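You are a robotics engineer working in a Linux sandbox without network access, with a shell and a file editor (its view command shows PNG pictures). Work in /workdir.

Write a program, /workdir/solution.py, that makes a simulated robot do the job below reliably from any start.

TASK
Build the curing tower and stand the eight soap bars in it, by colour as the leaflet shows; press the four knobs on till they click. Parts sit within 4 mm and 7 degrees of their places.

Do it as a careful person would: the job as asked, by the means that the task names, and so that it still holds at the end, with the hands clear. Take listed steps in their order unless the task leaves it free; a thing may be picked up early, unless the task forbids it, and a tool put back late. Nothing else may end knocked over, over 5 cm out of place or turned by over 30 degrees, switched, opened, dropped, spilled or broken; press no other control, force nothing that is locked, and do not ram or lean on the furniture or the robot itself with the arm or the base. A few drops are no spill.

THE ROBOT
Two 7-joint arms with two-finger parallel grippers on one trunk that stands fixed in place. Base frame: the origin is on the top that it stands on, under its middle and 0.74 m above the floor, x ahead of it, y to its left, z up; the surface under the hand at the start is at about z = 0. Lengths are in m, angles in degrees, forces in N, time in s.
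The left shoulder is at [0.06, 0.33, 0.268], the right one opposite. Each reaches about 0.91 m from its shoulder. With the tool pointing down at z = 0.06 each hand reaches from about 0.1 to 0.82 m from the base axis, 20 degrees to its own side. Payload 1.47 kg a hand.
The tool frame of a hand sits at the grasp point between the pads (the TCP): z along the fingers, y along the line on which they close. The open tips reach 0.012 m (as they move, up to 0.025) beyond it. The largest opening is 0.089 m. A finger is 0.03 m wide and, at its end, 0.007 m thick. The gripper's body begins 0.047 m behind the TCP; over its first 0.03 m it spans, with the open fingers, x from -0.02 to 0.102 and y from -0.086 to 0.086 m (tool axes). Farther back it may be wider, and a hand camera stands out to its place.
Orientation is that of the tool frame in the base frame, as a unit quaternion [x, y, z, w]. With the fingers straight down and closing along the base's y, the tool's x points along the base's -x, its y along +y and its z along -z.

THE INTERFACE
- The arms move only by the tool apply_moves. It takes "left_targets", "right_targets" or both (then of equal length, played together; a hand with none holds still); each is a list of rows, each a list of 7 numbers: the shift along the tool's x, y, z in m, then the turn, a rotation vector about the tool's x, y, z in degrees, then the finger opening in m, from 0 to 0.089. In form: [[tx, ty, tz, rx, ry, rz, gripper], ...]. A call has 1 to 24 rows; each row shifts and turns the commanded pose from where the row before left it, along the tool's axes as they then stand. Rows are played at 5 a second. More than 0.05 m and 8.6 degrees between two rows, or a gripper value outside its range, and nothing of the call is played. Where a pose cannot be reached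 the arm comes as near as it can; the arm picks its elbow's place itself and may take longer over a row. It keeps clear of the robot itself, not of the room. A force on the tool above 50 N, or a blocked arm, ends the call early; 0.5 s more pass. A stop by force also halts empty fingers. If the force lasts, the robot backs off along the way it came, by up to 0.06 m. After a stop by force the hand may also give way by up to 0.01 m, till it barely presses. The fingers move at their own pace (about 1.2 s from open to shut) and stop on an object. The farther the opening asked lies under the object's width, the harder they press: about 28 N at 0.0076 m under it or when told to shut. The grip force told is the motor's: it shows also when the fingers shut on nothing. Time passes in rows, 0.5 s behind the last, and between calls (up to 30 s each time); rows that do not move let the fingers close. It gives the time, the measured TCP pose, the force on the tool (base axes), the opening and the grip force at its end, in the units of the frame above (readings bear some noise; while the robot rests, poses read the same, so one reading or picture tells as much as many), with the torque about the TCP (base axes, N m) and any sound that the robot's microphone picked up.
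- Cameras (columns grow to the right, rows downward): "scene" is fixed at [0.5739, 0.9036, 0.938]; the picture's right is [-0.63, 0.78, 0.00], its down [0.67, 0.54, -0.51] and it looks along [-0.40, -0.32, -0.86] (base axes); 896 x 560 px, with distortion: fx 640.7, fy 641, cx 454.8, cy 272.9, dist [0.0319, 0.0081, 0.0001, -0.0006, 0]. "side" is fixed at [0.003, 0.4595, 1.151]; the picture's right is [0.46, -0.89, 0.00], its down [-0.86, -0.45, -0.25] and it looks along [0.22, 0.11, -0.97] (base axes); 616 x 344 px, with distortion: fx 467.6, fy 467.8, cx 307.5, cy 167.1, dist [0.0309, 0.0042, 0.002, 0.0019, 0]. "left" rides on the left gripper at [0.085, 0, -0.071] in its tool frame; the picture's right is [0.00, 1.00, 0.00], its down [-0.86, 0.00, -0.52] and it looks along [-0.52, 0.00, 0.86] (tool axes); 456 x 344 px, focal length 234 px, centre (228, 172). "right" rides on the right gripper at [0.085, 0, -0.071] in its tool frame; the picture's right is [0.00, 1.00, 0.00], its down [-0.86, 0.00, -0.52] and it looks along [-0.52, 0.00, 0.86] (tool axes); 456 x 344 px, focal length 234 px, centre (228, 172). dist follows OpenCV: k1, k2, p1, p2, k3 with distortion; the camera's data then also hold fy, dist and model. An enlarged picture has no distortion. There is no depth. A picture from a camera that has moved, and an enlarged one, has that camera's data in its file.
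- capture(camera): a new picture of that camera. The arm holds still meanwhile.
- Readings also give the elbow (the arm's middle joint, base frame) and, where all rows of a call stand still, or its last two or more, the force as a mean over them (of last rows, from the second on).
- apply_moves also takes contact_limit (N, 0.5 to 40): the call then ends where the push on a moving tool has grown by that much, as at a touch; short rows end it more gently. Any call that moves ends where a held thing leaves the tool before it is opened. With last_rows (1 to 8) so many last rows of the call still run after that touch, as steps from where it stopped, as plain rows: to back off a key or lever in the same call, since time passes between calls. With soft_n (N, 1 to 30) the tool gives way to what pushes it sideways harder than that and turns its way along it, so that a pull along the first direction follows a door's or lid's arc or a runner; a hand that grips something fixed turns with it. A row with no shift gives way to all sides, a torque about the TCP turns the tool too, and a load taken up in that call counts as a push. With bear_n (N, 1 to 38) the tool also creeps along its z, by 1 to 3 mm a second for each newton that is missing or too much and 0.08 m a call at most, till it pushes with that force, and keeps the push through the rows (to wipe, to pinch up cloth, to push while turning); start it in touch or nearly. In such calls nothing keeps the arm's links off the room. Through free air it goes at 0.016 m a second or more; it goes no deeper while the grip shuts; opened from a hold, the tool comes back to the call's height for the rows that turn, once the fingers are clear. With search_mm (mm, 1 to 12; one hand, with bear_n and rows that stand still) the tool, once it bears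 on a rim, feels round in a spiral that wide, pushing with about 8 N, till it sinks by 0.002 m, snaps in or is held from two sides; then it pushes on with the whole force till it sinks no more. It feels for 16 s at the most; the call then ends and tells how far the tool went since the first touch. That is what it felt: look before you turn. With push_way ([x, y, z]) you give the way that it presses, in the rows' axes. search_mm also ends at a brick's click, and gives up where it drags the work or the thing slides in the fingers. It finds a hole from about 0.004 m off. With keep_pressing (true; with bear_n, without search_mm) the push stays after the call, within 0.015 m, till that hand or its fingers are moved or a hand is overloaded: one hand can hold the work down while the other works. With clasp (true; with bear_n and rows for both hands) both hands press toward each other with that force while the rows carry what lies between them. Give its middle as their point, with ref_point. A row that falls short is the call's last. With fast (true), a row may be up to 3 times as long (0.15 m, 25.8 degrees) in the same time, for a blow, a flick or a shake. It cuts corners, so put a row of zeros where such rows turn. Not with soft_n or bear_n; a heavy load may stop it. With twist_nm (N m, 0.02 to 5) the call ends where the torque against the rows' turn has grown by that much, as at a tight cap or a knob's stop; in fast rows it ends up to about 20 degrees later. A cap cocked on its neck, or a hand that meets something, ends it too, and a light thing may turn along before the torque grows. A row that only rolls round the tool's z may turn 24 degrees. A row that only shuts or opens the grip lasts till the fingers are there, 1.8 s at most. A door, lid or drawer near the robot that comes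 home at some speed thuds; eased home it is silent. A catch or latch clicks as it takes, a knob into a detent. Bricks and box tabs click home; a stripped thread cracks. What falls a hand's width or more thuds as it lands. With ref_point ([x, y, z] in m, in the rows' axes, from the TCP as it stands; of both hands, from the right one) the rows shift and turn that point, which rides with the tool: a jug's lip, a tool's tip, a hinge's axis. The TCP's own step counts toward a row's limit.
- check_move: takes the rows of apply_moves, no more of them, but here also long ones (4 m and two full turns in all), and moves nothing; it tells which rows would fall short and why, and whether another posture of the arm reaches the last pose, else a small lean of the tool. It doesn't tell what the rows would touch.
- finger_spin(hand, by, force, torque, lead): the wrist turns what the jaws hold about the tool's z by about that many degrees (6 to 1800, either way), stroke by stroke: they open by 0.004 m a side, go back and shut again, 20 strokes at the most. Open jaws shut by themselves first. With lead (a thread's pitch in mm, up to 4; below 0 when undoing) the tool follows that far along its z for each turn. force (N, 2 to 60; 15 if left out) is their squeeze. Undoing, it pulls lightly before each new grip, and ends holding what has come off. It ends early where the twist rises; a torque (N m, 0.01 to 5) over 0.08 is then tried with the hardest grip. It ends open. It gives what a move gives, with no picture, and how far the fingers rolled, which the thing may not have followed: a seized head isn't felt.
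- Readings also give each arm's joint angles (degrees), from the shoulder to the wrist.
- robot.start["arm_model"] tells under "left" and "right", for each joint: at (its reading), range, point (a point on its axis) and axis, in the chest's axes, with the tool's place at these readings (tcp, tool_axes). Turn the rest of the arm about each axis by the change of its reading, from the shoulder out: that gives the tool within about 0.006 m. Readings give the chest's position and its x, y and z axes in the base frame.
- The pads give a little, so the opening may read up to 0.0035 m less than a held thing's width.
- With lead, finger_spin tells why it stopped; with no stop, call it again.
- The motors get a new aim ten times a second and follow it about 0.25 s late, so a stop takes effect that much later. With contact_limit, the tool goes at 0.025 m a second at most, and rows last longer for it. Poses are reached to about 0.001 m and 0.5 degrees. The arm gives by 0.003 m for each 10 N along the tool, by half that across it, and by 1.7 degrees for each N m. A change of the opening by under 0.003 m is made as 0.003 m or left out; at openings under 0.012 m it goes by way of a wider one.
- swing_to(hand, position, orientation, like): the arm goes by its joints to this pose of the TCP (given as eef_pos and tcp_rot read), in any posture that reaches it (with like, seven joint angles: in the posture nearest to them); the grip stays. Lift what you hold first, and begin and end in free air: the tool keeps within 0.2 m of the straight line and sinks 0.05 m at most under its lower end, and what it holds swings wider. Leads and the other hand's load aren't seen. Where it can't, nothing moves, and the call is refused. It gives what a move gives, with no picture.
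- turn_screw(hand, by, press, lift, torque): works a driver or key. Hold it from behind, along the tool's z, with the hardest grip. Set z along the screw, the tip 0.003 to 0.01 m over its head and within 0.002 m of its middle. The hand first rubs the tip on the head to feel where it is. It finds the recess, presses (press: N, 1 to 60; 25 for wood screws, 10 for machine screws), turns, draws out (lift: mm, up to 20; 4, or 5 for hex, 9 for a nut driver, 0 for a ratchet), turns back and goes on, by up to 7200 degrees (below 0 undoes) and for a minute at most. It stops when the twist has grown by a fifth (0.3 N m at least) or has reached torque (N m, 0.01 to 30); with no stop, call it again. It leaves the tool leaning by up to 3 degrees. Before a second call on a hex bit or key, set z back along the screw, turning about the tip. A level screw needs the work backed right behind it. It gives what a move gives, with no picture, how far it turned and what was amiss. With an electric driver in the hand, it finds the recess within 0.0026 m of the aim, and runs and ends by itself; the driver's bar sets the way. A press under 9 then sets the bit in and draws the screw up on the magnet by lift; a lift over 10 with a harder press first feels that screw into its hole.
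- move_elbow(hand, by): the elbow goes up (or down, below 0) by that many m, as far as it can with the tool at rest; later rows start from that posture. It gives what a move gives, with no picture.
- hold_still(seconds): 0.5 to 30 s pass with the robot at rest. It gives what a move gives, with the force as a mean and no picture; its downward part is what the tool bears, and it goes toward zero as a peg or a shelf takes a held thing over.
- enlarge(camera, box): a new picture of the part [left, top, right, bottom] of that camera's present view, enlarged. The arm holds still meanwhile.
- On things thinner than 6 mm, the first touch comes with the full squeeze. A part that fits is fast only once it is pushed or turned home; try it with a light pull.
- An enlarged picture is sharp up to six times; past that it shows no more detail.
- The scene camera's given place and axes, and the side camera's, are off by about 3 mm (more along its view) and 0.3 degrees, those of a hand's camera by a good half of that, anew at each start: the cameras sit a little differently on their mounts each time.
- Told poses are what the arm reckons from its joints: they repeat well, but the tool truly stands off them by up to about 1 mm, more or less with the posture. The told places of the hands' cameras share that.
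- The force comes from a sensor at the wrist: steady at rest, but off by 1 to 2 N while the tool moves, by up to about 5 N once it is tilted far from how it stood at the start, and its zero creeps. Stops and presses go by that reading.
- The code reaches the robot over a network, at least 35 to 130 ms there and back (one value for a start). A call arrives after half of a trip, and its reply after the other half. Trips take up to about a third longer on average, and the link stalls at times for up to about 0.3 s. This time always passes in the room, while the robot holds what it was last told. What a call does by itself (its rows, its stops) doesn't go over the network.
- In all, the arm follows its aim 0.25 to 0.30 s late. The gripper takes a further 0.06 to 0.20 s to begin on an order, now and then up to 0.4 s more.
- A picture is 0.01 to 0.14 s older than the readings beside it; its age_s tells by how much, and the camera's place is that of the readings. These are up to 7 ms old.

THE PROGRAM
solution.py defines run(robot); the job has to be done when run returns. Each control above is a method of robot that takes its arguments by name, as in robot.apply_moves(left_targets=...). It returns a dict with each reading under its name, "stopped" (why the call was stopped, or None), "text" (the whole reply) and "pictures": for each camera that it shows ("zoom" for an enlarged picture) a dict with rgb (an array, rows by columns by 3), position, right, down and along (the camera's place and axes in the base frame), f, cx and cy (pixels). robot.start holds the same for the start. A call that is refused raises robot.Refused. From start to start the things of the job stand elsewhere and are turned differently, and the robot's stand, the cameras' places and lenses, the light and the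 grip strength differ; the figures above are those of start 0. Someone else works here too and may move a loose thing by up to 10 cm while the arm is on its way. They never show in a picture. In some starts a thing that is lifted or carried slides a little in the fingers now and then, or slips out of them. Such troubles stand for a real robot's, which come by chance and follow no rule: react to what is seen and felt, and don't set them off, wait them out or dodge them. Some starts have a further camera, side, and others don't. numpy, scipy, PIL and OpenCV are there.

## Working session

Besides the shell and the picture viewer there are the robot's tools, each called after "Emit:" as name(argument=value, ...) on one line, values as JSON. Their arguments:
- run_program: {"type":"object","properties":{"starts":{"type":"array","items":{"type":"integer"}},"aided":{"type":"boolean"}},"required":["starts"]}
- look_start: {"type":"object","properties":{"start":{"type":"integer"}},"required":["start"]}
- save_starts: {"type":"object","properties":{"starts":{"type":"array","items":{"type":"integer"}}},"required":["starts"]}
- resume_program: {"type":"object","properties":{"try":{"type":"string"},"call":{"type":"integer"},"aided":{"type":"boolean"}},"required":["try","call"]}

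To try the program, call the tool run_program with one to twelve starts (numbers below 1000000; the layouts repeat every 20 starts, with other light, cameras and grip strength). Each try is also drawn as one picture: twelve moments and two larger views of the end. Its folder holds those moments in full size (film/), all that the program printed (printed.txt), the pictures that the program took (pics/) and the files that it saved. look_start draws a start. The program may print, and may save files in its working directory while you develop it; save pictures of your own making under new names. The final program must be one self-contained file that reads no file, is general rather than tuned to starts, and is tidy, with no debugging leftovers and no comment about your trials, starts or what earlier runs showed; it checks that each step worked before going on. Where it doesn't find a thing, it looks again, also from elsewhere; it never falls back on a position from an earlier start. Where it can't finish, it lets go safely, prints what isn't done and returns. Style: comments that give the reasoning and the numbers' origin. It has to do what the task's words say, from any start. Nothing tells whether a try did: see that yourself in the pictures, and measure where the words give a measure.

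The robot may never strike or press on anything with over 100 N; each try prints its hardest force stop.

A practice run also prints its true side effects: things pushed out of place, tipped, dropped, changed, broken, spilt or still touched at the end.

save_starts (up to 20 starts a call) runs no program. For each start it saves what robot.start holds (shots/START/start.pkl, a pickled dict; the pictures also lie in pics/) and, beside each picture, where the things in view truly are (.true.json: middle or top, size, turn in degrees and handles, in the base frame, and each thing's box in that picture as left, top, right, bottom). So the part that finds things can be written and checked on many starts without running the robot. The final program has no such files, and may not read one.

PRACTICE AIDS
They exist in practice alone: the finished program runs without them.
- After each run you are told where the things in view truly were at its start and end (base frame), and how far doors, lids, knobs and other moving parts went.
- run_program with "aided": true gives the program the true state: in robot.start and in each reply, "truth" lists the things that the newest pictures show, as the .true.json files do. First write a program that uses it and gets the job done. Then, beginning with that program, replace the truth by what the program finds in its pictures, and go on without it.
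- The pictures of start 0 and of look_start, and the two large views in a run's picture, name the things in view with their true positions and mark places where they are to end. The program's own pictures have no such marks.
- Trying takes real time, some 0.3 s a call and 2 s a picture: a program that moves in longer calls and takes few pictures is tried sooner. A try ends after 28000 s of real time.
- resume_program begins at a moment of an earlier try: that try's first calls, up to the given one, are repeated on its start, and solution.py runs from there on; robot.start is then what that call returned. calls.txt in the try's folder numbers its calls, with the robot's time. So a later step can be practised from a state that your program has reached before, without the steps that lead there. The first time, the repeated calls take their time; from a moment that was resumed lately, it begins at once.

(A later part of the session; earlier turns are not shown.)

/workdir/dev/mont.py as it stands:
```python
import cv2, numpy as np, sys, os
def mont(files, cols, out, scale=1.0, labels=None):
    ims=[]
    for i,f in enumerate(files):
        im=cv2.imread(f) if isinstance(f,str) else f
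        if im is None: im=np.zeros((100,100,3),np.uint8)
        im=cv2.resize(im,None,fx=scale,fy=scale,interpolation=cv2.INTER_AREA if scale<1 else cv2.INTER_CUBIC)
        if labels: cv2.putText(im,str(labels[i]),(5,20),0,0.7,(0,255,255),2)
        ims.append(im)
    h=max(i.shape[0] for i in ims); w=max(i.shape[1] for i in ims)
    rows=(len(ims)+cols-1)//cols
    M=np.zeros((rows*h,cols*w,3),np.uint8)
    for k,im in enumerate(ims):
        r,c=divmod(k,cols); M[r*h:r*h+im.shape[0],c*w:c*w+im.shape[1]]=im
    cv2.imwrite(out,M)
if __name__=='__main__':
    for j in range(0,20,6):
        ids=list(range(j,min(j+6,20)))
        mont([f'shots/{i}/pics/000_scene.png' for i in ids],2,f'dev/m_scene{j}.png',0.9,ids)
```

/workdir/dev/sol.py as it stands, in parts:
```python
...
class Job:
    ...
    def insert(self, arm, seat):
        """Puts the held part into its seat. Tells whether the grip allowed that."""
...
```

```bash
cd /workdir; sed -n 1720,2075p solution.py
```

```text
        for offset in lattice(span(0.08, 0.08), span(0.08, 0.08)):
            guess = shift(*offset) @ before
            other, its_score = matcher.locate([guess], UPRIGHT, RESTING, 0.045, 45)
            if its_score > score + 0.05:
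                pose, score = other, its_score
        # Only at the new place do its parts hide one another as they do in the pictures.
        self.put_tower(pose)
        pose, score = self.tower_matcher(views).follow(pose, UPRIGHT, RESTING, [])
        self.tower_is_sure = score > SHOWN
        self.put_tower(pose if self.tower_is_sure else before)

    def goals(self, seat):
        return self.base.pose @ seat.place @ seat.shape.spins

    # ------------------------------------------------------------ handling
    def check_room(self, arm, tool, opening):
        if not Room(arm, care=0.3).hand_fits(tool[None], opening)[0]:
            raise Mishap("seen from close by, there is no room for the hand")

    def take(self, transfer):
        arm, part, grip = transfer.arm, transfer.part, transfer.grip
        arm.other.park()
        arm.open(grip.width + 2 * TAKE_GAP)
        arm.travel(transfer.take.joints)
        part.pose = transfer.take.pose
        above = shift(z=look_lift(part, grip))
        arm.lower(above @ part.pose @ grip.tool)
        gone = self.review(arm.look(), part.centre, 0.15)
        if part in gone:
            self.table.mistaken.append(part.centre)
        if gone:
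            raise Mishap("a part is not where it was seen")
        tool = part.pose @ grip.tool
        self.check_room(arm, tool, arm.opening)
        arm.move(above @ tool)
        if arm.feel(tool) > 0.003:
            raise arm.failure("the fingers met something on the way down")
        arm.open(0)
        if abs(arm.width - grip.width) > 0.004:
            self.table.lose(part)
            raise Mishap(f"the fingers shut to {arm.width / MM:.0f} mm")
        self.working, self.taken_from = arm, part.pose
        arm.load, arm.grip, arm.knocks = part, grip, 0
        arm.rise(above[2, 3])

    def carry_over(self, arm, choices):
        """Carries the held part to over the first of these sets of poses that it can be put
        in. Gives the pose chosen, or None."""
        room, spare = Room(arm, care=0.8), shift(z=0.002)
        for poses in choices:
            spot = room.spot(spare @ poses, arm.grip, RELEASE_GAP)
            if spot:
                arm.travel(spot.joints)
                return inv(spare) @ spot.pose
        return None

    def let_go(self, arm):
        part, arm.load = arm.load, None
        arm.open(arm.grip.width + 2 * RELEASE_GAP)
        arm.rise(look_lift(part, arm.grip))

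    def insert(self, arm, seat):
        """Puts the held part into its seat. Tells whether the grip allowed that."""
        pose = self.carry_over(arm, [self.goals(seat)])
        if pose is None:
            return False
        base, part = self.base, arm.load
        place = inv(base.pose) @ pose
        # One look from on high, and one from just over the seat, in which the camera's errors
        # are alike for the part and the tower.
        for _ in range(2):
            view = arm.look()
            if not self.sight_load(arm, view):
                arm.knocks += 1
                raise Mishap("the part does not sit in the hand as it should")
            self.sight_tower(view)
            tool = base.pose @ place @ arm.grip.tool
            self.check_room(arm, shift(z=0.002) @ tool, arm.grip.width + 2 * RELEASE_GAP)
            arm.move(shift(z=arm.tool[2, 3] - tool[2, 3]) @ tool)
            arm.lower(shift(z=seat.depth + 0.014) @ tool)
        # A part that stops any higher than this stands on its seat's rim.
        home = tool[2, 3] + seat.catch
        arm.feel(shift(z=-0.008) @ tool)
        if arm.tool[2, 3] > home + 0.0015:
            # Friction in the seat's chamfer may have stopped it, which a plain push overcomes.
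            arm.press(7, 1)
        if arm.tool[2, 3] > home + 0.0015:
            # If the seat is felt all round, some height is allowed for a slide that was not seen.
            is_in = "sank" in arm.press(6, 2, search_mm=5)
            if arm.tool[2, 3] > home + 0.003 + 0.25 * seat.depth * is_in:
                arm.knocks += 1
                arm.rise(seat.depth + 0.015)
                raise Mishap("the part did not go in")
        seat.part, part.pose = part, base.pose @ place
        self.let_go(arm)
        return True

    def click_home(self, seat):
        """Presses with the shut fingertips, as a knob slides in the grip at about the 13 N
        that its catch takes."""
        if any("snap" in arm.sounds for arm in self.arms):
            return
        over = shift(z=0.008) @ seat.part.pose @ KNOB.spins
        for grip, arm in itertools.product(PRESSES, self.arms):
            spot = Room(arm).spot(over, grip, 0)
            if spot:
                break
        else:
            raise Mishap("the fingertips cannot get at the knob")
        arm.other.park()
        arm.open(0)
        arm.travel(spot.joints)
        tool = spot.pose @ grip.tool
        arm.lower(tool)
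        arm.feel(shift(z=-0.012) @ tool)
        for force in (20, 28, 36):
            if "snap" not in arm.sounds:
                arm.press(force, 8)
        arm.rise(0.04)
        if "snap" not in arm.sounds:
            arm.open(OPEN / 2)
            self.working = arm
            self.check_seated(seat)
            raise Mishap("the knob did not click")

    def seat_views(self, part):
        """Views of a seated part, one after another. A bar's lean shows only from its broad
        side, best over the bars before it."""
        arm = self.working
        if part.shape is not SOAP:
            yield arm.look()
        ahead = np.degrees(np.arctan2(*self.base.pose[1::-1, 0]))
        for bearing in (0, 180, 90):
            view = arm.look_from(camera_poses(part.centre, 0.16 + part.shape.radius,
                                              ahead + bearing + span(30, 15), (25, 40), above=12))
            if view:
                yield view

    def check_seated(self, seat):
        """Looks whether the part sits within 3 mm and 5 degrees. If a first view leaves doubt,
        more are taken; if they agree that it does not, the part counts as loose again."""
        part, views = seat.part, []
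        for view in self.seat_views(part):
            self.sight_tower(view)
            views.append(view)
            matcher = Matcher(part, views, self.table.others(part))
            pose, score = matcher.follow(part.pose, part.pose[:3, [1, 2, 0]].T,
                                         (2, 1.5, 1, 1, 1, 3), ((0.01, 20),))
            askew = not seat.is_met_by(inv(self.base.pose) @ pose)
            if score > FAINT and not askew:
                return
        if score < SHOWN:
            seat.part = None
            self.table.lose(part)
            raise Mishap("the part is not in its seat")
        if askew and score > matcher.scores(part.pose)[0] + 0.18:
            seat.part, part.pose = None, pose
            raise Mishap("the part sits askew")

    def spread_out(self, part, rest, spins):
        """For each free place, a set of poses in which the part could be set down in this way.
        One that lies is laid across the arm's reach, so that the hand can lean to either end."""
        grounded = part.shape.grounded(rest)
        for place in self.table.free_places():
            yaws = range(0, 360, 30)
            if abs(rest[2, 2]) < 0.5:
                yaws = np.degrees(np.arctan2(*(place - SHOULDERS["left"])[1::-1])
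                                  - np.arctan2(*rest[1::-1, 2])) + (60, 90, 120, -60, -90, -120)
            poses = np.array([shift(*place) @ turn(Z, yaw) @ grounded @ turn(Z, spin)
                              for yaw in yaws for spin in spins])
            poses = poses[self.table.has_room(part, poses)]
            if len(poses):
                yield poses

    def resting_poses(self, part, least_upright=-2.0):
        """Sets of poses in which the part could be set down on bare table, upright first."""
        rests = part.shape.rests
        if part.shape is KNOB:
            # It is too low for the fingers to turn it a full quarter, but from 25 degrees it
            # rocks onto its foot by itself.
            rests = [rests[0], turn(Y, 25), *rests[1:]]
        for rest in rests:
            if rest[2, 2] > least_upright:
                yield from self.spread_out(part, rest, (0, 180))

    def set_down(self, arm, choices):
        part = arm.load
        # Failing these, the part goes down as it hangs, until it or the hand meets the table,
        # or else back to where it came from.
        gap = (carry(part.pose, part.shape.corners)[:, 2].min() + 0.003
               - carry(arm.tool, hand_skin(round(arm.width / MM))[1])[:, 2].min())
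        as_it_hangs = (shift(z=max(gap, 0)) @ poses
                       for poses in self.spread_out(part, part.pose, [0]))
        pose = self.carry_over(arm, itertools.chain(choices, as_it_hangs, [self.taken_from[None]]))
        if pose is None:
            raise Mishap("there is no way to set the part down")
        self.sight_load(arm, arm.look())
        arm.lower(shift(z=0.02) @ pose @ arm.grip.tool)
        arm.feel(shift(z=-0.005) @ pose @ arm.grip.tool)
        self.let_go(arm)
        part.pose = part.shape.settled(pose)
        if arm.knocks:
            self.table.lose(part)
            raise Mishap("the part was set down, to be looked at and taken anew")
        if self.review(arm.look(), part.centre, 0.12):
            raise Mishap("the part did not stay where it was set down")

    def move_aside(self, part):
        """Sets a part on bare table, as upright as one grip can bring it."""
        for poses in self.resting_poses(part, part.pose[2, 2] - 0.5):
            transfer = plan_transfer(self.arms, [part], poses)
            if transfer:
                self.take(transfer)
                self.set_down(transfer.arm, [poses])
                return True
        return False

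    # ------------------------------------------------------------ the steps
    def free_knobs(self):
        """Moves aside those knobs that the hand could not get at once the tower stands."""
        base = self.base
        seat = next(seat for seat in self.seats if seat.shape is KNOB)
        for knob in self.loose(self.known(KNOB, "white")):
            if crowd_of([base]).distance(knob.centre, 0.2) < 0.15 and knob in self.table.parts:
                with self.table.supposing(Thing(TOWER, "wood", base.pose)):
                    in_reach = plan_transfer(self.arms, [knob], shift(z=0.1) @ self.goals(seat))
                if not in_reach:
                    self.move_aside(knob)

    def in_the_way(self, seat):
        """The loose parts that lie in or on the seat."""
        room = Crowd([(solid, shift(z=lift) @ self.goals(seat)[0])
                      for solid in seat.shape.solids for lift in (0, 0.02)])
        return [part for part in self.loose(self.table.parts)
                if room.distance(carry(part.pose, part.shape.skin)).min() < 0.002]

    def fill(self, seat):
        """One try at a seat, from whatever state the last one left."""
        def at_hand():
            return self.known(BASE, "wood") and self.loose(self.known(*seat.kind))

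        arm = next((arm for arm in self.arms if arm.load), None)
        if arm is None:
            if not self.hunt(at_hand, len(SEARCH)):
                self.table.mistaken = []
                self.vain_hunts += 1
                raise Mishap("the part is not to be found")
            for part in at_hand():
                if seat.is_met_by(inv(self.base.pose) @ part.pose):
                    # It has fallen right into its seat.
                    seat.part, part.pose = part, self.base.pose @ seat.place
                    return
            # Whatever has fallen onto the tower goes first, and what hems the part in goes last.
            tower = crowd_of([Thing(TOWER, "wood", self.base.pose)])
            strays = [part for part in self.loose(self.table.parts)
                      if tower.distance(part.centre) < 0.005]
            hemming = [part for part in self.loose(self.table.parts) if part not in at_hand()
                       and crowd_of(at_hand()).distance(part.centre) < part.shape.radius + 0.03]
            for parts in (self.in_the_way(seat), strays, at_hand(), hemming):
                usable = [part for part in parts if part in at_hand()]
                transfer = usable and plan_transfer(self.arms, usable, self.goals(seat))
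                if transfer:
                    break
                if any(self.move_aside(part) for part in parts):
                    return
            else:
                # It may lie otherwise than it seemed from afar, or be no part at all.
                for part in at_hand():
                    self.table.lose(part)
                raise Mishap("the hand cannot get at the part")
            self.take(transfer)
            arm = transfer.arm
        suits = arm.load.kind == seat.kind and arm.knocks < 2 and not self.in_the_way(seat)
        if not (suits and self.insert(arm, seat)):
            self.set_down(arm, self.resting_poses(arm.load))

    def work_on(self, seat):
        if not seat.part:
            self.fill(seat)
        if seat.part:
            (self.click_home if seat.shape is KNOB else self.check_seated)(seat)
            seat.done = True

    def recover(self):
        """Frees an empty hand, and looks for what has gone astray."""
        for arm in self.arms:
            if not arm.load and arm.opening < arm.width + MM < 0.08:
                arm.open(arm.width + 2 * RELEASE_GAP)
            if not arm.load and arm.tool[2, 3] < 0.2:
                arm.rise(0.06)
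        if self.first_views and not any(arm.load for arm in self.arms):
            self.hunt(lambda: not self.missing(), 3)

    def attempt(self, name, step):
        try:
            step()
        except self.troubles as mishap:
            print(f"{name}: {mishap}")
            self.mishaps += 1
            with suppress(*self.troubles):
                self.recover()

    def complete(self, seats):
        """Fills the seats in their order. Tells whether all are done."""
        for seat in seats:
            for arm in self.arms:
                arm.sounds, arm.shunned, arm.barred = "", [], []
            self.tower_is_sure = False
            for _ in range(TRIES):
                if not seat.done and self.vain_hunts < 3:
                    self.attempt(seat.name, lambda: self.work_on(seat))
            if not seat.done:
                return False
        return True

    def build(self):
        for _ in range(3):
            if not self.first_views:
                self.attempt("survey", self.survey)
        for shape, step in itertools.groupby(self.seats, lambda seat: seat.shape):
            if shape in (POST, SHELF):
                self.attempt("knob", self.free_knobs)
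            self.mishaps = 0
            if not self.complete(step):
                return
            if self.mishaps and shape in (SOAP, POST):
                # Whatever went wrong may have disturbed the parts that stand open on this deck.
                done = [seat for seat in self.seats if seat.done]
                deck = done[-4:] if any(seat.shape is SHELF for seat in done) else done
                for seat in deck:
                    seat.done = False
                if not self.complete(deck):
                    return

    def finish(self):
        for arm in self.arms:
            with suppress(*self.troubles):
                if arm.load:
                    self.set_down(arm, self.resting_poses(arm.load))
            with suppress(*self.troubles):
                if arm.load:
                    # With no way to a free place, it goes straight down onto what is there.
                    arm.feel(shift(z=-arm.tool[2, 3]) @ arm.aim)
                    self.let_go(arm)
            with suppress(*self.troubles):
                arm.park()
        not_done = [seat.name for seat in self.seats if not seat.done]
        print("Not done: " + ", ".join(not_done) if not_done else "The tower is complete.")


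def run(robot):
    job = Job(robot)
    try:
        job.build()
    finally:
        job.finish()
```

Emit:
run_program(starts=[130,131,132,133,134,135,136,137,138,139], aided=false)

```text
start 130: the program ran to its end; ended at 838 s after 531 calls; force stops 0; side effects: none; picture: runs/038_start130/film.png
truly, at the start (base frame, m): tower base middle [0.221, 0.296, 0.017], turned -87.0 degrees; slatted shelf middle [0.363, 0.283, 0.019], turned -90.0 degrees; tower post middle [0.233, 0.11, 0.066], turned -94.0 degrees; tower post middle [0.229, 0.058, 0.066], turned -94.0 degrees; tower post middle [0.225, 0.007, 0.066], turned -94.0 degrees; tower post middle [0.221, -0.045, 0.066], turned -94.0 degrees; purple soap bar middle [0.113, 0.445, 0.024], turned -109.0 degrees; green soap bar middle [0.26, 0.471, 0.024], turned 92.0 degrees; green soap bar middle [0.093, 0.589, 0.024], turned -12.0 degrees; purple soap bar middle [0.345, 0.575, 0.024], turned 11.0 degrees; yellow soap bar middle [0.189, 0.529, 0.024], turned -83.0 degrees; pink soap bar middle [0.266, 0.565, 0.024], turned 164.0 degrees; pink soap bar middle [0.192, 0.571, 0.024], turned -88.0 degrees; yellow soap bar middle [0.345, 0.45, 0.024], turned 97.0 degrees; post knob middle [0.118, 0.16, 0.012], turned -9.0 degrees; post knob middle [0.008, 0.135, 0.012], turned 67.0 degrees
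truly, at the end (base frame, m): tower base middle [0.221, 0.296, 0.017], turned -87.0 degrees; slatted shelf middle [0.222, 0.296, 0.123], turned -87.0 degrees; tower post middle [0.258, 0.19, 0.072], turned -77.0 degrees; tower post middle [0.196, 0.187, 0.072], turned -76.0 degrees; tower post middle [0.247, 0.406, 0.072], turned -1.0 degrees; tower post middle [0.185, 0.403, 0.072], turned -14.0 degrees; purple soap bar middle [0.218, 0.362, 0.041], turned -87.0 degrees; green soap bar middle [0.223, 0.273, 0.041], turned 93.0 degrees; green soap bar middle [0.22, 0.32, 0.041], turned -88.0 degrees; purple soap bar middle [0.225, 0.231, 0.041], turned -87.0 degrees; yellow soap bar middle [0.219, 0.362, 0.137], turned -87.0 degrees; pink soap bar middle [0.223, 0.272, 0.137], turned 93.0 degrees; pink soap bar middle [0.221, 0.32, 0.137], turned -87.0 degrees; yellow soap bar middle [0.225, 0.23, 0.137], turned 93.0 degrees; post knob middle [0.185, 0.403, 0.132], turned 135.0 degrees; post knob middle [0.247, 0.406, 0.132], turned 170.0 degrees
purple bar: the part slipped out of the fingers
The tower is complete.

start 131: the program ran to its end; ended at 899 s after 523 calls; force stops 0; side effects: none; picture: runs/038_start131/film.png
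truly, at the start (base frame, m): tower base middle [0.199, 0.412, 0.017], turned 100.0 degrees; slatted shelf middle [0.391, 0.366, 0.019], turned -80.0 degrees; tower post middle [0.242, 0.23, 0.066], turned -89.0 degrees; tower post middle [0.242, 0.178, 0.066], turned -89.0 degrees; tower post middle [0.243, 0.126, 0.066], turned -89.0 degrees; tower post middle [0.243, 0.074, 0.066], turned -89.0 degrees; purple soap bar middle [0.238, 0.578, 0.024], turned -90.0 degrees; green soap bar middle [0.382, 0.622, 0.024], turned -90.0 degrees; green soap bar middle [0.159, 0.729, 0.024], turned -43.0 degrees; purple soap bar middle [0.292, 0.658, 0.024], turned -89.0 degrees; yellow soap bar middle [0.197, 0.625, 0.024], turned -76.0 degrees; pink soap bar middle [0.338, 0.721, 0.024], turned -36.0 degrees; pink soap bar middle [0.058, 0.627, 0.024], turned 163.0 degrees; yellow soap bar middle [0.352, 0.55, 0.024], turned -34.0 degrees; post knob middle [0.315, 0.196, 0.012], turned -34.0 degrees; post knob middle [0.163, 0.221, 0.012], turned 63.0 degrees
truly, at the end (base frame, m): tower base middle [0.199, 0.412, 0.017], turned 100.0 degrees; slatted shelf middle [0.199, 0.412, 0.123], turned -80.0 degrees; tower post middle [0.247, 0.31, 0.072], turned -84.0 degrees; tower post middle [0.186, 0.3, 0.072], turned -35.0 degrees; tower post middle [0.211, 0.523, 0.072], turned -4.0 degrees; tower post middle [0.15, 0.513, 0.072], turned 25.0 degrees; purple soap bar middle [0.21, 0.347, 0.041], turned -80.0 degrees; green soap bar middle [0.203, 0.388, 0.041], turned -81.0 degrees; green soap bar middle [0.195, 0.435, 0.041], turned 100.0 degrees; purple soap bar middle [0.187, 0.476, 0.041], turned -80.0 degrees; yellow soap bar middle [0.189, 0.477, 0.137],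 turned -80.0 degrees; pink soap bar middle [0.196, 0.435, 0.137], turned -80.0 degrees; pink soap bar middle [0.204, 0.388, 0.137], turned 100.0 degrees; yellow soap bar middle [0.211, 0.347, 0.137], turned -81.0 degrees; post knob middle [0.247, 0.31, 0.132], turned -55.0 degrees; post knob middle [0.211, 0.523, 0.132], turned 133.0 degrees
knob: the fingers shut to 0 mm
The tower is complete.

start 132: the program ran to its end; ended at 1014 s after 544 calls; force stops 0; side effects: none; picture: runs/038_start132/film.png
truly, at the start (base frame, m): tower base middle [0.206, 0.305, 0.017], turned -85.0 degrees; slatted shelf middle [0.358, 0.296, 0.019], turned -80.0 degrees; tower post middle [0.257, 0.096, 0.066], turned -90.0 degrees; tower post middle [0.256, 0.044, 0.066], turned -90.0 degrees; tower post middle [0.256, -0.008, 0.066], turned -90.0 degrees; tower post middle [0.256, -0.06, 0.066], turned -90.0 degrees; purple soap bar middle [0.087, 0.431, 0.024], turned -71.0 degrees; green soap bar middle [0.399, 0.538, 0.024], turned -141.0 degrees; green soap bar middle [0.119, 0.521, 0.024], turned -72.0 degrees; purple soap bar middle [0.292, 0.538, 0.024], turned 146.0 degrees; yellow soap bar middle [0.221, 0.52, 0.024], turned -108.0 degrees; pink soap bar middle [0.323, 0.614, 0.024], turned 0.0 degrees; pink soap bar middle [0.188, 0.579, 0.024], turned -90.0 degrees; yellow soap bar middle [0.372, 0.458, 0.024], turned 95.0 degrees; post knob middle [0.2, 0.04, 0.012], turned 158.0 degrees; post knob middle [0.102, 0.223, 0.012], turned -101.0 degrees
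truly, at the end (base frame, m): tower base middle [0.205, 0.305, 0.017], turned -84.0 degrees; slatted shelf middle [0.205, 0.304, 0.123], turned -84.0 degrees; tower post middle [0.246, 0.2, 0.072], turned -54.0 degrees; tower post middle [0.185, 0.194, 0.072], turned -22.0 degrees; tower post middle [0.225, 0.415, 0.072], turned -40.0 degrees; tower post middle [0.164, 0.409, 0.072], turned 0.0 degrees; purple soap bar middle [0.198, 0.37, 0.041], turned -85.0 degrees; green soap bar middle [0.203, 0.328, 0.041], turned -85.0 degrees; green soap bar middle [0.207, 0.281, 0.041], turned -84.0 degrees; purple soap bar middle [0.212, 0.239, 0.041], turned 95.0 degrees; yellow soap bar middle [0.199, 0.37, 0.137], turned -85.0 degrees; pink soap bar middle [0.203, 0.328, 0.137], turned -84.0 degrees; pink soap bar middle [0.208, 0.28, 0.137], turned 96.0 degrees; yellow soap bar middle [0.212, 0.238, 0.137], turned 95.0 degrees; post knob middle [0.246, 0.2, 0.132], turned 164.0 degrees; post knob middle [0.164, 0.409, 0.132], turned 55.0 degrees
shelf: the part slipped out of the fingers
shelf: the part slipped out of the fingers
The tower is complete.

start 133: the program ran to its end; ended at 883 s after 542 calls; force stops 0; side effects: none; picture: runs/038_start133/film.png
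truly, at the start (base frame, m): tower base middle [0.215, 0.3, 0.017], turned -90.0 degrees; slatted shelf middle [0.367, 0.306, 0.019], turned -95.0 degrees; tower post middle [0.237, 0.121, 0.066], turned -113.0 degrees; tower post middle [0.217, 0.073, 0.066], turned -113.0 degrees; tower post middle [0.197, 0.025, 0.066], turned -113.0 degrees; tower post middle [0.176, -0.023, 0.066], turned -113.0 degrees; purple soap bar middle [0.04, 0.481, 0.024], turned 4.0 degrees; green soap bar middle [0.255, 0.556, 0.024], turned 179.0 degrees; green soap bar middle [0.111, 0.535, 0.024], turned -101.0 degrees; purple soap bar middle [0.395, 0.598, 0.024], turned 96.0 degrees; yellow soap bar middle [0.188, 0.492, 0.024], turned -85.0 degrees; pink soap bar middle [0.339, 0.523, 0.024], turned -89.0 degrees; pink soap bar middle [0.12, 0.588, 0.024], turned -96.0 degrees; yellow soap bar middle [0.263, 0.473, 0.024], turned -96.0 degrees; post knob middle [-0.041, 0.064, 0.012], turned -172.0 degrees; post knob middle [0.346, 0.068, 0.012], turned 163.0 degrees
truly, at the end (base frame, m): tower base middle [0.215, 0.3, 0.017], turned -90.0 degrees; slatted shelf middle [0.215, 0.3, 0.123], turned -90.0 degrees; tower post middle [0.246, 0.192, 0.072], turned -99.0 degrees; tower post middle [0.184, 0.192, 0.072], turned -69.0 degrees; tower post middle [0.246, 0.408, 0.072], turned -22.0 degrees; tower post middle [0.184, 0.408, 0.072], turned -30.0 degrees; purple soap bar middle [0.215, 0.235, 0.041], turned -90.0 degrees; green soap bar middle [0.215, 0.324, 0.041], turned 90.0 degrees; green soap bar middle [0.216, 0.277, 0.041], turned -90.0 degrees; purple soap bar middle [0.215, 0.366, 0.041], turned -90.0 degrees; yellow soap bar middle [0.215, 0.234, 0.137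], turned 90.0 degrees; pink soap bar middle [0.214, 0.276, 0.137], turned -90.0 degrees; pink soap bar middle [0.215, 0.324, 0.137], turned -90.0 degrees; yellow soap bar middle [0.214, 0.366, 0.137], turned -90.0 degrees; post knob middle [0.184, 0.408, 0.132], turned 113.0 degrees; post knob middle [0.246, 0.408, 0.132], turned 120.0 degrees
purple bar: the part slipped out of the fingers
The tower is complete.

start 134: the program ran to its end; ended at 807 s after 499 calls; force stops 0; side effects: none; picture: runs/038_start134/film.png
truly, at the start (base frame, m): tower base middle [0.215, 0.5, 0.017], turned -90.0 degrees; slatted shelf middle [0.356, 0.508, 0.019], turned -84.0 degrees; tower post middle [0.246, 0.321, 0.066], turned -90.0 degrees; tower post middle [0.246, 0.269, 0.066], turned -90.0 degrees; tower post middle [0.246, 0.217, 0.066], turned -90.0 degrees; tower post middle [0.246, 0.165, 0.066], turned -90.0 degrees; purple soap bar middle [0.063, 0.57, 0.024], turned 87.0 degrees; green soap bar middle [0.404, 0.689, 0.024], turned 91.0 degrees; green soap bar middle [0.13, 0.794, 0.024], turned -6.0 degrees; purple soap bar middle [0.358, 0.785, 0.024], turned -79.0 degrees; yellow soap bar middle [0.108, 0.685, 0.024], turned -58.0 degrees; pink soap bar middle [0.281, 0.751, 0.024], turned -122.0 degrees; pink soap bar middle [0.066, 0.757, 0.024], turned -72.0 degrees; yellow soap bar middle [0.202, 0.696, 0.024], turned -80.0 degrees; post knob middle [0.307, 0.282, 0.012], turned -15.0 degrees; post knob middle [0.446, 0.317, 0.012], turned -169.0 degrees
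truly, at the end (base frame, m): tower base middle [0.215, 0.5, 0.017], turned -90.0 degrees; slatted shelf middle [0.214, 0.501, 0.123], turned -90.0 degrees; tower post middle [0.183, 0.392, 0.072], turned -79.0 degrees; tower post middle [0.245, 0.392, 0.072], turned -56.0 degrees; tower post middle [0.246, 0.608, 0.072], turned 4.0 degrees; tower post middle [0.184, 0.608, 0.072], turned 14.0 degrees; purple soap bar middle [0.215, 0.435, 0.041], turned 90.0 degrees; green soap bar middle [0.214, 0.477, 0.041], turned 90.0 degrees; green soap bar middle [0.215, 0.524, 0.041], turned -90.0 degrees; purple soap bar middle [0.214, 0.566, 0.041], turned -90.0 degrees; yellow soap bar middle [0.215, 0.434, 0.137], turned -90.0 degrees; pink soap bar middle [0.214, 0.476, 0.137], turned -90.0 degrees; pink soap bar middle [0.215, 0.525, 0.137], turned -90.0 degrees; yellow soap bar middle [0.215, 0.567, 0.137], turned -90.0 degrees; post knob middle [0.245, 0.392, 0.132], turned 20.0 degrees; post knob middle [0.246, 0.608, 0.132], turned -69.0 degrees
The tower is complete.

start 135: the program ran to its end; ended at 770 s after 499 calls; force stops 0; side effects: none; picture: runs/038_start135/film.png
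truly, at the start (base frame, m): tower base middle [0.214, 0.197, 0.017], turned -87.0 degrees; slatted shelf middle [0.348, 0.148, 0.019], turned -87.0 degrees; tower post middle [0.123, -0.007, 0.066], turned -63.0 degrees; tower post middle [0.146, -0.054, 0.066], turned -63.0 degrees; tower post middle [0.169, -0.1, 0.066], turned -63.0 degrees; tower post middle [0.193, -0.147, 0.066], turned -63.0 degrees; purple soap bar middle [0.183, 0.363, 0.024], turned -92.0 degrees; green soap bar middle [0.389, 0.35, 0.024], turned -1.0 degrees; green soap bar middle [0.109, 0.545, 0.024], turned 92.0 degrees; purple soap bar middle [0.328, 0.468, 0.024], turned -80.0 degrees; yellow soap bar middle [0.115, 0.415, 0.024], turned -106.0 degrees; pink soap bar middle [0.257, 0.539, 0.024], turned -77.0 degrees; pink soap bar middle [0.219, 0.492, 0.024], turned -94.0 degrees; yellow soap bar middle [0.284, 0.417, 0.024], turned 88.0 degrees; post knob middle [0.297, -0.018, 0.012], turned -95.0 degrees; post knob middle [0.12, 0.184, 0.012], turned -74.0 degrees
truly, at the end (base frame, m): tower base middle [0.214, 0.197, 0.017], turned -87.0 degrees; slatted shelf middle [0.214, 0.197, 0.123], turned -87.0 degrees; tower post middle [0.19, 0.087, 0.072], turned -60.0 degrees; tower post middle [0.238, 0.307, 0.072], turned -135.0 degrees; tower post middle [0.177, 0.303, 0.072], turned -30.0 degrees; tower post middle [0.252, 0.091, 0.072], turned -73.0 degrees; purple soap bar middle [0.209, 0.263, 0.041], turned -87.0 degrees; green soap bar middle [0.215, 0.173, 0.041], turned -86.0 degrees; green soap bar middle [0.213, 0.221, 0.041], turned 94.0 degrees; purple soap bar middle [0.218, 0.132, 0.041], turned -86.0 degrees; yellow soap bar middle [0.21, 0.262, 0.137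], turned 94.0 degrees; pink soap bar middle [0.213, 0.22, 0.137], turned -86.0 degrees; pink soap bar middle [0.216, 0.173, 0.137], turned 93.0 degrees; yellow soap bar middle [0.218, 0.131, 0.137], turned 94.0 degrees; post knob middle [0.252, 0.091, 0.132], turned -91.0 degrees; post knob middle [0.177, 0.303, 0.132], turned 35.0 degrees
The tower is complete.

start 136: the program ran to its end; ended at 860 s after 510 calls; force stops 0; side effects: none; picture: runs/038_start136/film.png
truly, at the start (base frame, m): tower base middle [0.215, 0.4, 0.017], turned -90.0 degrees; slatted shelf middle [0.348, 0.409, 0.019], turned -81.0 degrees; tower post middle [0.275, 0.219, 0.066], turned -97.0 degrees; tower post middle [0.268, 0.167, 0.066], turned -97.0 degrees; tower post middle [0.261, 0.115, 0.066], turned -97.0 degrees; tower post middle [0.255, 0.064, 0.066], turned -97.0 degrees; purple soap bar middle [0.192, 0.567, 0.024], turned 89.0 degrees; green soap bar middle [0.356, 0.628, 0.024], turned -76.0 degrees; green soap bar middle [0.087, 0.687, 0.024], turned -159.0 degrees; purple soap bar middle [0.336, 0.679, 0.024], turned -84.0 degrees; yellow soap bar middle [0.101, 0.534, 0.024], turned 86.0 degrees; pink soap bar middle [0.336, 0.731, 0.024], turned -88.0 degrees; pink soap bar middle [0.169, 0.716, 0.024], turned -94.0 degrees; yellow soap bar middle [0.209, 0.613, 0.024], turned -98.0 degrees; post knob middle [0.157, 0.201, 0.012], turned -92.0 degrees; post knob middle [0.371, 0.1, 0.012], turned 63.0 degrees
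truly, at the end (base frame, m): tower base middle [0.215, 0.4, 0.017], turned -90.0 degrees; slatted shelf middle [0.215, 0.4, 0.123], turned -90.0 degrees; tower post middle [0.246, 0.292, 0.072], turned -79.0 degrees; tower post middle [0.184, 0.292, 0.072], turned -52.0 degrees; tower post middle [0.246, 0.508, 0.072], turned -8.0 degrees; tower post middle [0.184, 0.508, 0.072], turned 30.0 degrees; purple soap bar middle [0.215, 0.334, 0.041], turned 90.0 degrees; green soap bar middle [0.215, 0.376, 0.041], turned 89.0 degrees; green soap bar middle [0.215, 0.423, 0.041], turned -90.0 degrees; purple soap bar middle [0.215, 0.466, 0.041], turned -90.0 degrees; yellow soap bar middle [0.215, 0.466, 0.137], turned 90.0 degrees; pink soap bar middle [0.215, 0.424, 0.137], turned -90.0 degrees; pink soap bar middle [0.216, 0.376, 0.137], turned -90.0 degrees; yellow soap bar middle [0.215, 0.334, 0.137], turned -90.0 degrees; post knob middle [0.184, 0.508, 0.132], turned 13.0 degrees; post knob middle [0.246, 0.508, 0.132], turned 77.0 degrees
The tower is complete.

start 137: the program ran to its end; ended at 883 s after 533 calls; force stops 0; side effects: none; picture: runs/038_start137/film.png
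truly, at the start (base frame, m): tower base middle [0.205, 0.297, 0.017], turned -87.0 degrees; slatted shelf middle [0.341, 0.273, 0.019], turned -96.0 degrees; tower post middle [0.218, 0.12, 0.066], turned -85.0 degrees; tower post middle [0.223, 0.069, 0.066], turned -85.0 degrees; tower post middle [0.227, 0.017, 0.066], turned -85.0 degrees; tower post middle [0.232, -0.035, 0.066], turned -85.0 degrees; purple soap bar middle [0.027, 0.47, 0.024], turned 6.0 degrees; green soap bar middle [0.389, 0.51, 0.024], turned -61.0 degrees; green soap bar middle [0.209, 0.636, 0.024], turned 85.0 degrees; purple soap bar middle [0.162, 0.473, 0.024], turned -93.0 degrees; yellow soap bar middle [0.188, 0.534, 0.024], turned -74.0 degrees; pink soap bar middle [0.343, 0.606, 0.024], turned -155.0 degrees; pink soap bar middle [0.063, 0.58, 0.024], turned -118.0 degrees; yellow soap bar middle [0.299, 0.483, 0.024], turned 110.0 degrees; post knob middle [0.38, 0.447, 0.012], turned 78.0 degrees; post knob middle [0.395, 0.007, 0.012], turned 45.0 degrees
truly, at the end (base frame, m): tower base middle [0.205, 0.297, 0.017], turned -87.0 degrees; slatted shelf middle [0.205, 0.297, 0.123], turned -87.0 degrees; tower post middle [0.241, 0.191, 0.072], turned -68.0 degrees; tower post middle [0.179, 0.188, 0.072], turned -30.0 degrees; tower post middle [0.231, 0.407, 0.072], turned -24.0 degrees; tower post middle [0.169, 0.404, 0.072], turned -8.0 degrees; purple soap bar middle [0.201, 0.363, 0.041], turned -87.0 degrees; green soap bar middle [0.206, 0.274, 0.041], turned 93.0 degrees; green soap bar middle [0.203, 0.321, 0.041], turned -87.0 degrees; purple soap bar middle [0.208, 0.232, 0.041], turned -88.0 degrees; yellow soap bar middle [0.202, 0.363, 0.137],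 turned -87.0 degrees; pink soap bar middle [0.204, 0.321, 0.137], turned -87.0 degrees; pink soap bar middle [0.206, 0.273, 0.137], turned 93.0 degrees; yellow soap bar middle [0.208, 0.231, 0.137], turned 93.0 degrees; post knob middle [0.179, 0.188, 0.132], turned 66.0 degrees; post knob middle [0.231, 0.407, 0.132], turned 152.0 degrees
knob: the fingers shut to 0 mm
The tower is complete.

start 138: the program ran to its end; ended at 876 s after 513 calls; force stops 0; side effects: none; picture: runs/038_start138/film.png
truly, at the start (base frame, m): tower base middle [0.123, 0.578, 0.017], turned -175.0 degrees; slatted shelf middle [0.351, 0.491, 0.019], turned -98.0 degrees; tower post middle [0.245, 0.315, 0.066], turned -77.0 degrees; tower post middle [0.256, 0.265, 0.066], turned -77.0 degrees; tower post middle [0.268, 0.214, 0.066], turned -77.0 degrees; tower post middle [0.28, 0.163, 0.066], turned -77.0 degrees; purple soap bar middle [0.232, 0.677, 0.024], turned -75.0 degrees; green soap bar middle [0.376, 0.706, 0.024], turned -121.0 degrees; green soap bar middle [0.108, 0.768, 0.024], turned -70.0 degrees; purple soap bar middle [0.392, 0.777, 0.024], turned -93.0 degrees; yellow soap bar middle [0.127, 0.71, 0.024], turned -100.0 degrees; pink soap bar middle [0.312, 0.793, 0.024], turned -157.0 degrees; pink soap bar middle [0.187, 0.763, 0.024], turned -95.0 degrees; yellow soap bar middle [0.344, 0.654, 0.024], turned 88.0 degrees; post knob middle [0.13, 0.484, 0.012], turned 136.0 degrees; post knob middle [0.159, 0.299, 0.012], turned 97.0 degrees
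truly, at the end (base frame, m): tower base middle [0.123, 0.578, 0.017], turned -175.0 degrees; slatted shelf middle [0.123, 0.578, 0.123], turned 5.0 degrees; tower post middle [0.228, 0.618, 0.072], turned 17.0 degrees; tower post middle [0.018, 0.538, 0.072], turned 39.0 degrees; tower post middle [0.013, 0.6, 0.072], turned 48.0 degrees; tower post middle [0.233, 0.556, 0.072], turned -3.0 degrees; purple soap bar middle [0.057, 0.573, 0.041], turned 5.0 degrees; green soap bar middle [0.147, 0.58, 0.041], turned -175.0 degrees; purple soap bar middle [0.188, 0.583, 0.041], turned -175.0 degrees; yellow soap bar middle [0.058, 0.573, 0.137], turned -175.0 degrees; pink soap bar middle [0.148, 0.58, 0.137], turned -175.0 degrees; pink soap bar middle [0.1, 0.576, 0.137], turned -175.0 degrees; yellow soap bar middle [0.19, 0.584, 0.137], turned -175.0 degrees; post knob middle [0.229, 0.618, 0.132], turned 131.0 degrees; post knob middle [0.233, 0.556, 0.132], turned 117.0 degrees; post knob middle [0.018, 0.538, 0.132], turned 111.0 degrees
The tower is complete.

start 139: the program ran to its end; ended at 970 s after 577 calls; force stops 0; side effects: none; picture: runs/038_start139/film.png
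truly, at the start (base frame, m): tower base middle [0.215, 0.4, 0.017], turned -90.0 degrees; slatted shelf middle [0.402, 0.298, 0.019], turned -93.0 degrees; tower post middle [0.233, 0.213, 0.066], turned -84.0 degrees; tower post middle [0.238, 0.161, 0.066], turned -84.0 degrees; tower post middle [0.244, 0.11, 0.066], turned -84.0 degrees; tower post middle [0.25, 0.058, 0.066], turned -84.0 degrees; purple soap bar middle [0.021, 0.614, 0.024], turned -119.0 degrees; green soap bar middle [0.385, 0.591, 0.024], turned -70.0 degrees; green soap bar middle [0.12, 0.73, 0.024], turned 46.0 degrees; purple soap bar middle [0.254, 0.73, 0.024], turned 87.0 degrees; yellow soap bar middle [0.133, 0.593, 0.024], turned -114.0 degrees; pink soap bar middle [0.46, 0.687, 0.024], turned -21.0 degrees; pink soap bar middle [0.207, 0.678, 0.024], turned -78.0 degrees; yellow soap bar middle [0.288, 0.589, 0.024], turned -97.0 degrees; post knob middle [0.089, 0.511, 0.012], turned 66.0 degrees; post knob middle [0.074, 0.127, 0.012], turned 77.0 degrees
truly, at the end (base frame, m): tower base middle [0.215, 0.4, 0.017], turned -90.0 degrees; slatted shelf middle [0.215, 0.4, 0.123], turned -90.0 degrees; tower post middle [0.246, 0.292, 0.072], turned -69.0 degrees; tower post middle [0.184, 0.292, 0.072], turned -38.0 degrees; tower post middle [0.246, 0.508, 0.072], turned 7.0 degrees; tower post middle [0.184, 0.508, 0.072], turned 10.0 degrees; purple soap bar middle [0.216, 0.334, 0.041], turned 90.0 degrees; green soap bar middle [0.216, 0.376, 0.041], turned 90.0 degrees; green soap bar middle [0.215, 0.424, 0.041], turned 90.0 degrees; purple soap bar middle [0.215, 0.466, 0.041], turned 90.0 degrees; yellow soap bar middle [0.215, 0.466, 0.137], turned -90.0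 degrees; pink soap bar middle [0.216, 0.424, 0.137], turned -90.0 degrees; pink soap bar middle [0.215, 0.377, 0.137], turned -90.0 degrees; yellow soap bar middle [0.216, 0.334, 0.137], turned -90.0 degrees; post knob middle [0.184, 0.292, 0.132], turned -50.0 degrees; post knob middle [0.246, 0.292, 0.132], turned 136.0 degrees
green bar: the part slipped out of the fingers
green bar: the part slipped out of the fingers
green bar: the part did not go in
The tower is complete.
```

```bash
cd /workdir; export OMP_NUM_THREADS=1; cat dev/ends.py; python3 dev/ends.py 038 pics/ends038.png; ls runs/038_start138 runs/038_start138/film
```

```text
# ends.py RUN out.png : crop of the finished tower from the last scene frame + last hand-camera view of the lower deck
import sys,glob,json,cv2,numpy as np
sys.path.insert(0,'dev')
from mont import mont
ims,labs=[],[]
for d in sorted(glob.glob(f'runs/{sys.argv[1]}_start*'),key=lambda d:int(d.split('start')[1])):
    s=int(d.split('start')[1])
    im=cv2.imread(sorted(f for f in glob.glob(d+'/film/*.png') if f.split('/')[-1][0].isdigit())[-1])
    j=json.load(open(d+'/pics/000_scene.json'))
    c=np.array(next(o for f in glob.glob(f'shots/{s%20}/pics/*.true.json') for o in next(v for v in json.load(open(f)).values() if isinstance(v,list) and (not v or isinstance(v[0],dict))) if o['name']=='tower base')['centre'])+(0,0,.07)
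    p=c-j['position']; z=p@j['along']; k=im.shape[1]/(2*j['cx'])
    u,v=int((j['cx']+j['f']*(p@j['right'])/z)*k),int((j['cy']+j['f']*(p@j['down'])/z)*k); r=int(85*k)
    ims.append(cv2.resize(im[max(v-r,0):v+r,max(u-r,0):u+r],(300,300),interpolation=cv2.INTER_CUBIC)); labs.append(s)
mont(ims,5,sys.argv[2],1.0,labs)
runs/038_start138:
calls.txt
film
film.png
pics
printed.txt
solution.py

runs/038_start138/film:
00_0s.png
01_25s.png
02_87s.png
03_110s.png
04_140s.png
05_196s.png
06_260s.png
07_381s.png
08_483s.png
09_597s.png
10_823s.png
11_876s.png
```

View /workdir/pics/ends038.png

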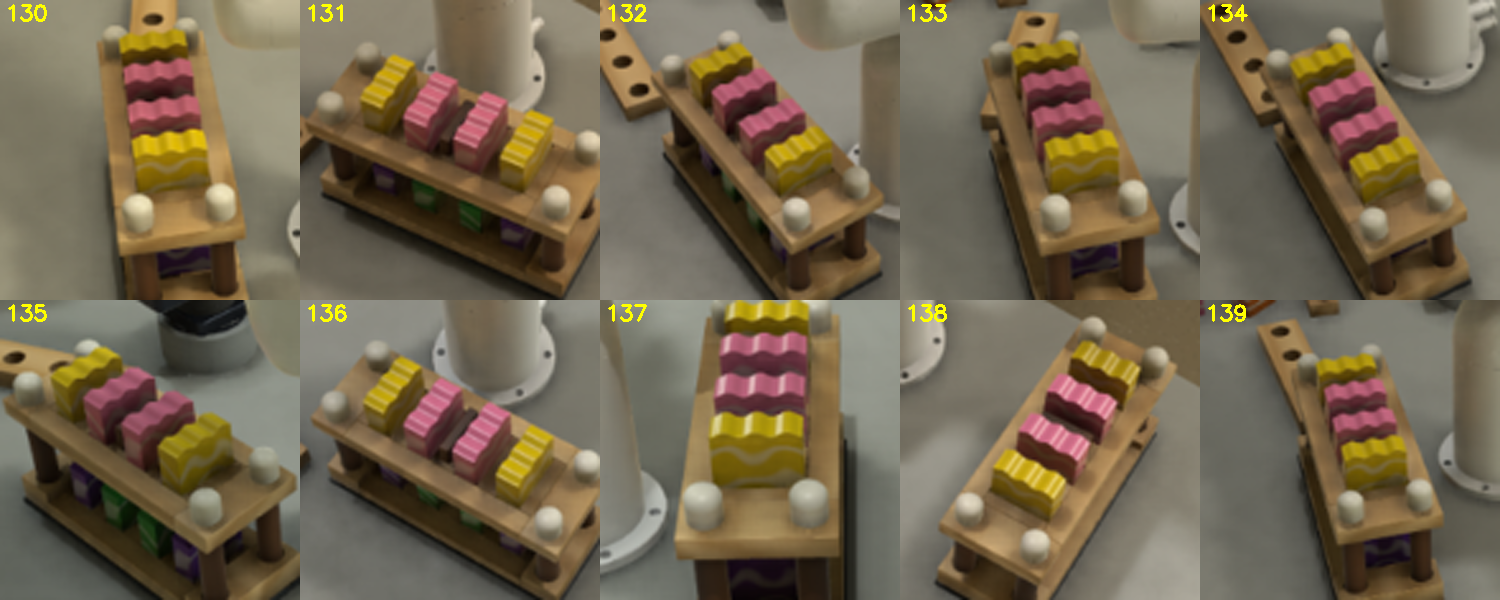

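View /workdir/runs/038_start138/film.png

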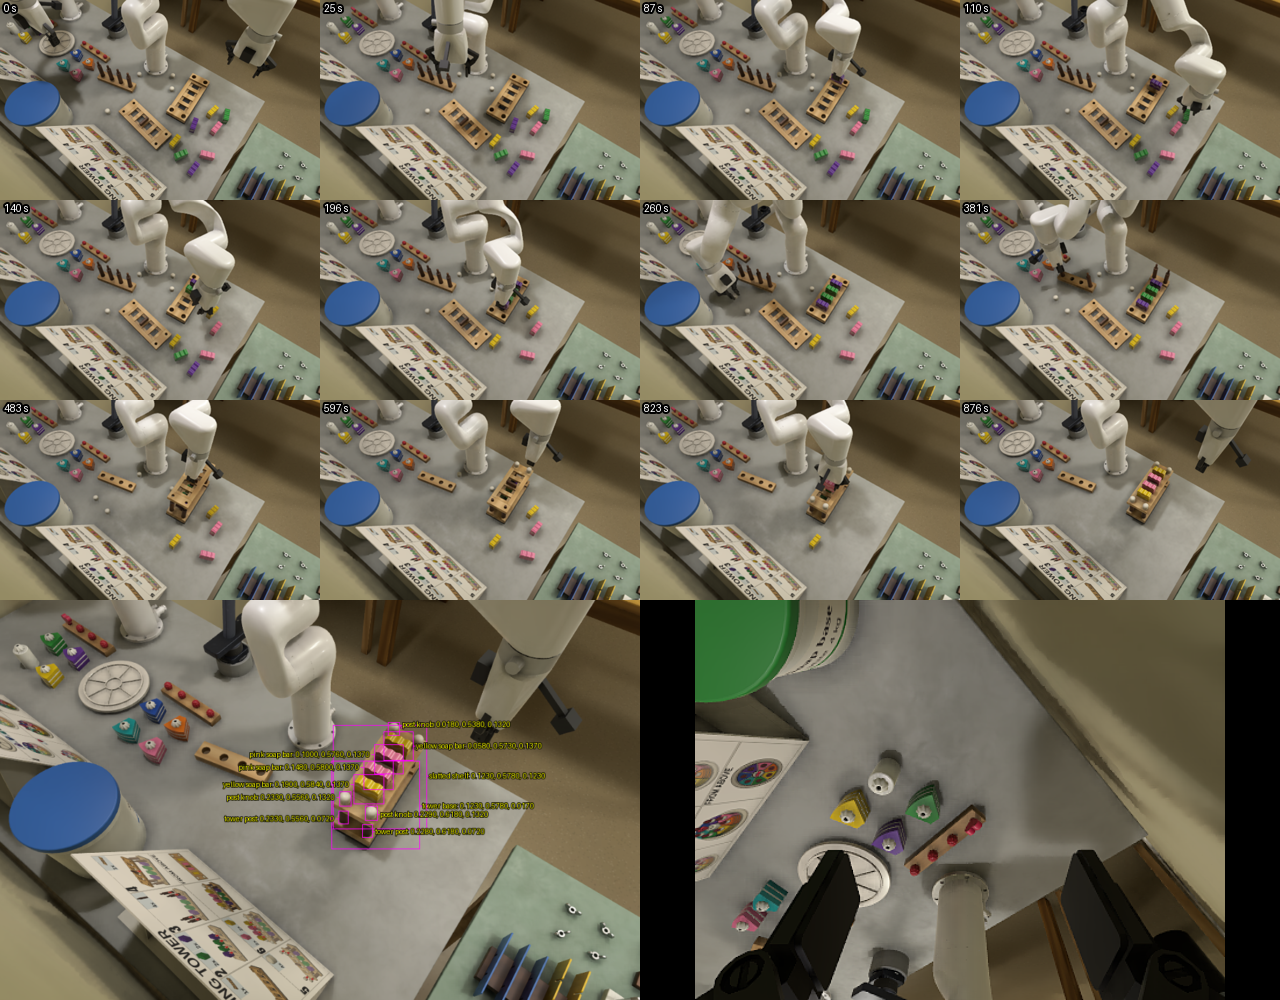

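```bash
cd /workdir; head -30 runs/038_start138/calls.txt; for s in 130 131 132 133 134 135 136 137 138 139; do echo $s snaps $(grep -c -i snap runs/038_start$s/calls.txt); done; ls runs/038_start138/pics | tail -8
```

```text
1 1.3 s apply_moves
2 2.2 s apply_moves
3 3.6 s apply_moves
4 4.5 s apply_moves
5 7.6 s swing_to
6 10.2 s swing_to
7 11.3 s hold_still
8 11.5 s capture
9 13.6 s swing_to
10 14.7 s hold_still
11 14.9 s capture
12 17.1 s swing_to
13 19.5 s swing_to
14 21.8 s swing_to
15 23.8 s swing_to
16 25.4 s swing_to
17 26.6 s hold_still
18 26.7 s capture
19 28.8 s swing_to
20 30.0 s hold_still
21 30.1 s capture
22 32.0 s swing_to
23 33.8 s swing_to
24 35.0 s hold_still
25 35.1 s capture
26 37.0 s swing_to
27 38.1 s hold_still
28 38.3 s capture
29 70.2 s apply_moves
30 71.8 s swing_to
130 snaps 0
131 snaps 0
132 snaps 0
133 snaps 0
134 snaps 0
135 snaps 0
136 snaps 0
137 snaps 0
138 snaps 0
139 snaps 0
540_left.json
540_left.png
548_left.json
548_left.png
552_left.json
552_left.png
561_left.json
561_left.png
```

```bash
cd /workdir; python3 - <<'P'
import sys,glob,cv2
sys.path.insert(0,'dev')
from mont import mont
fs=sorted(glob.glob('runs/038_start138/pics/*_left.png'))[-20:]
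mont([cv2.imread(f) for f in fs],5,'pics/late138.png',0.7,[f.split('/')[-1][:3] for f in fs])
P
```

```text
(no output)
```

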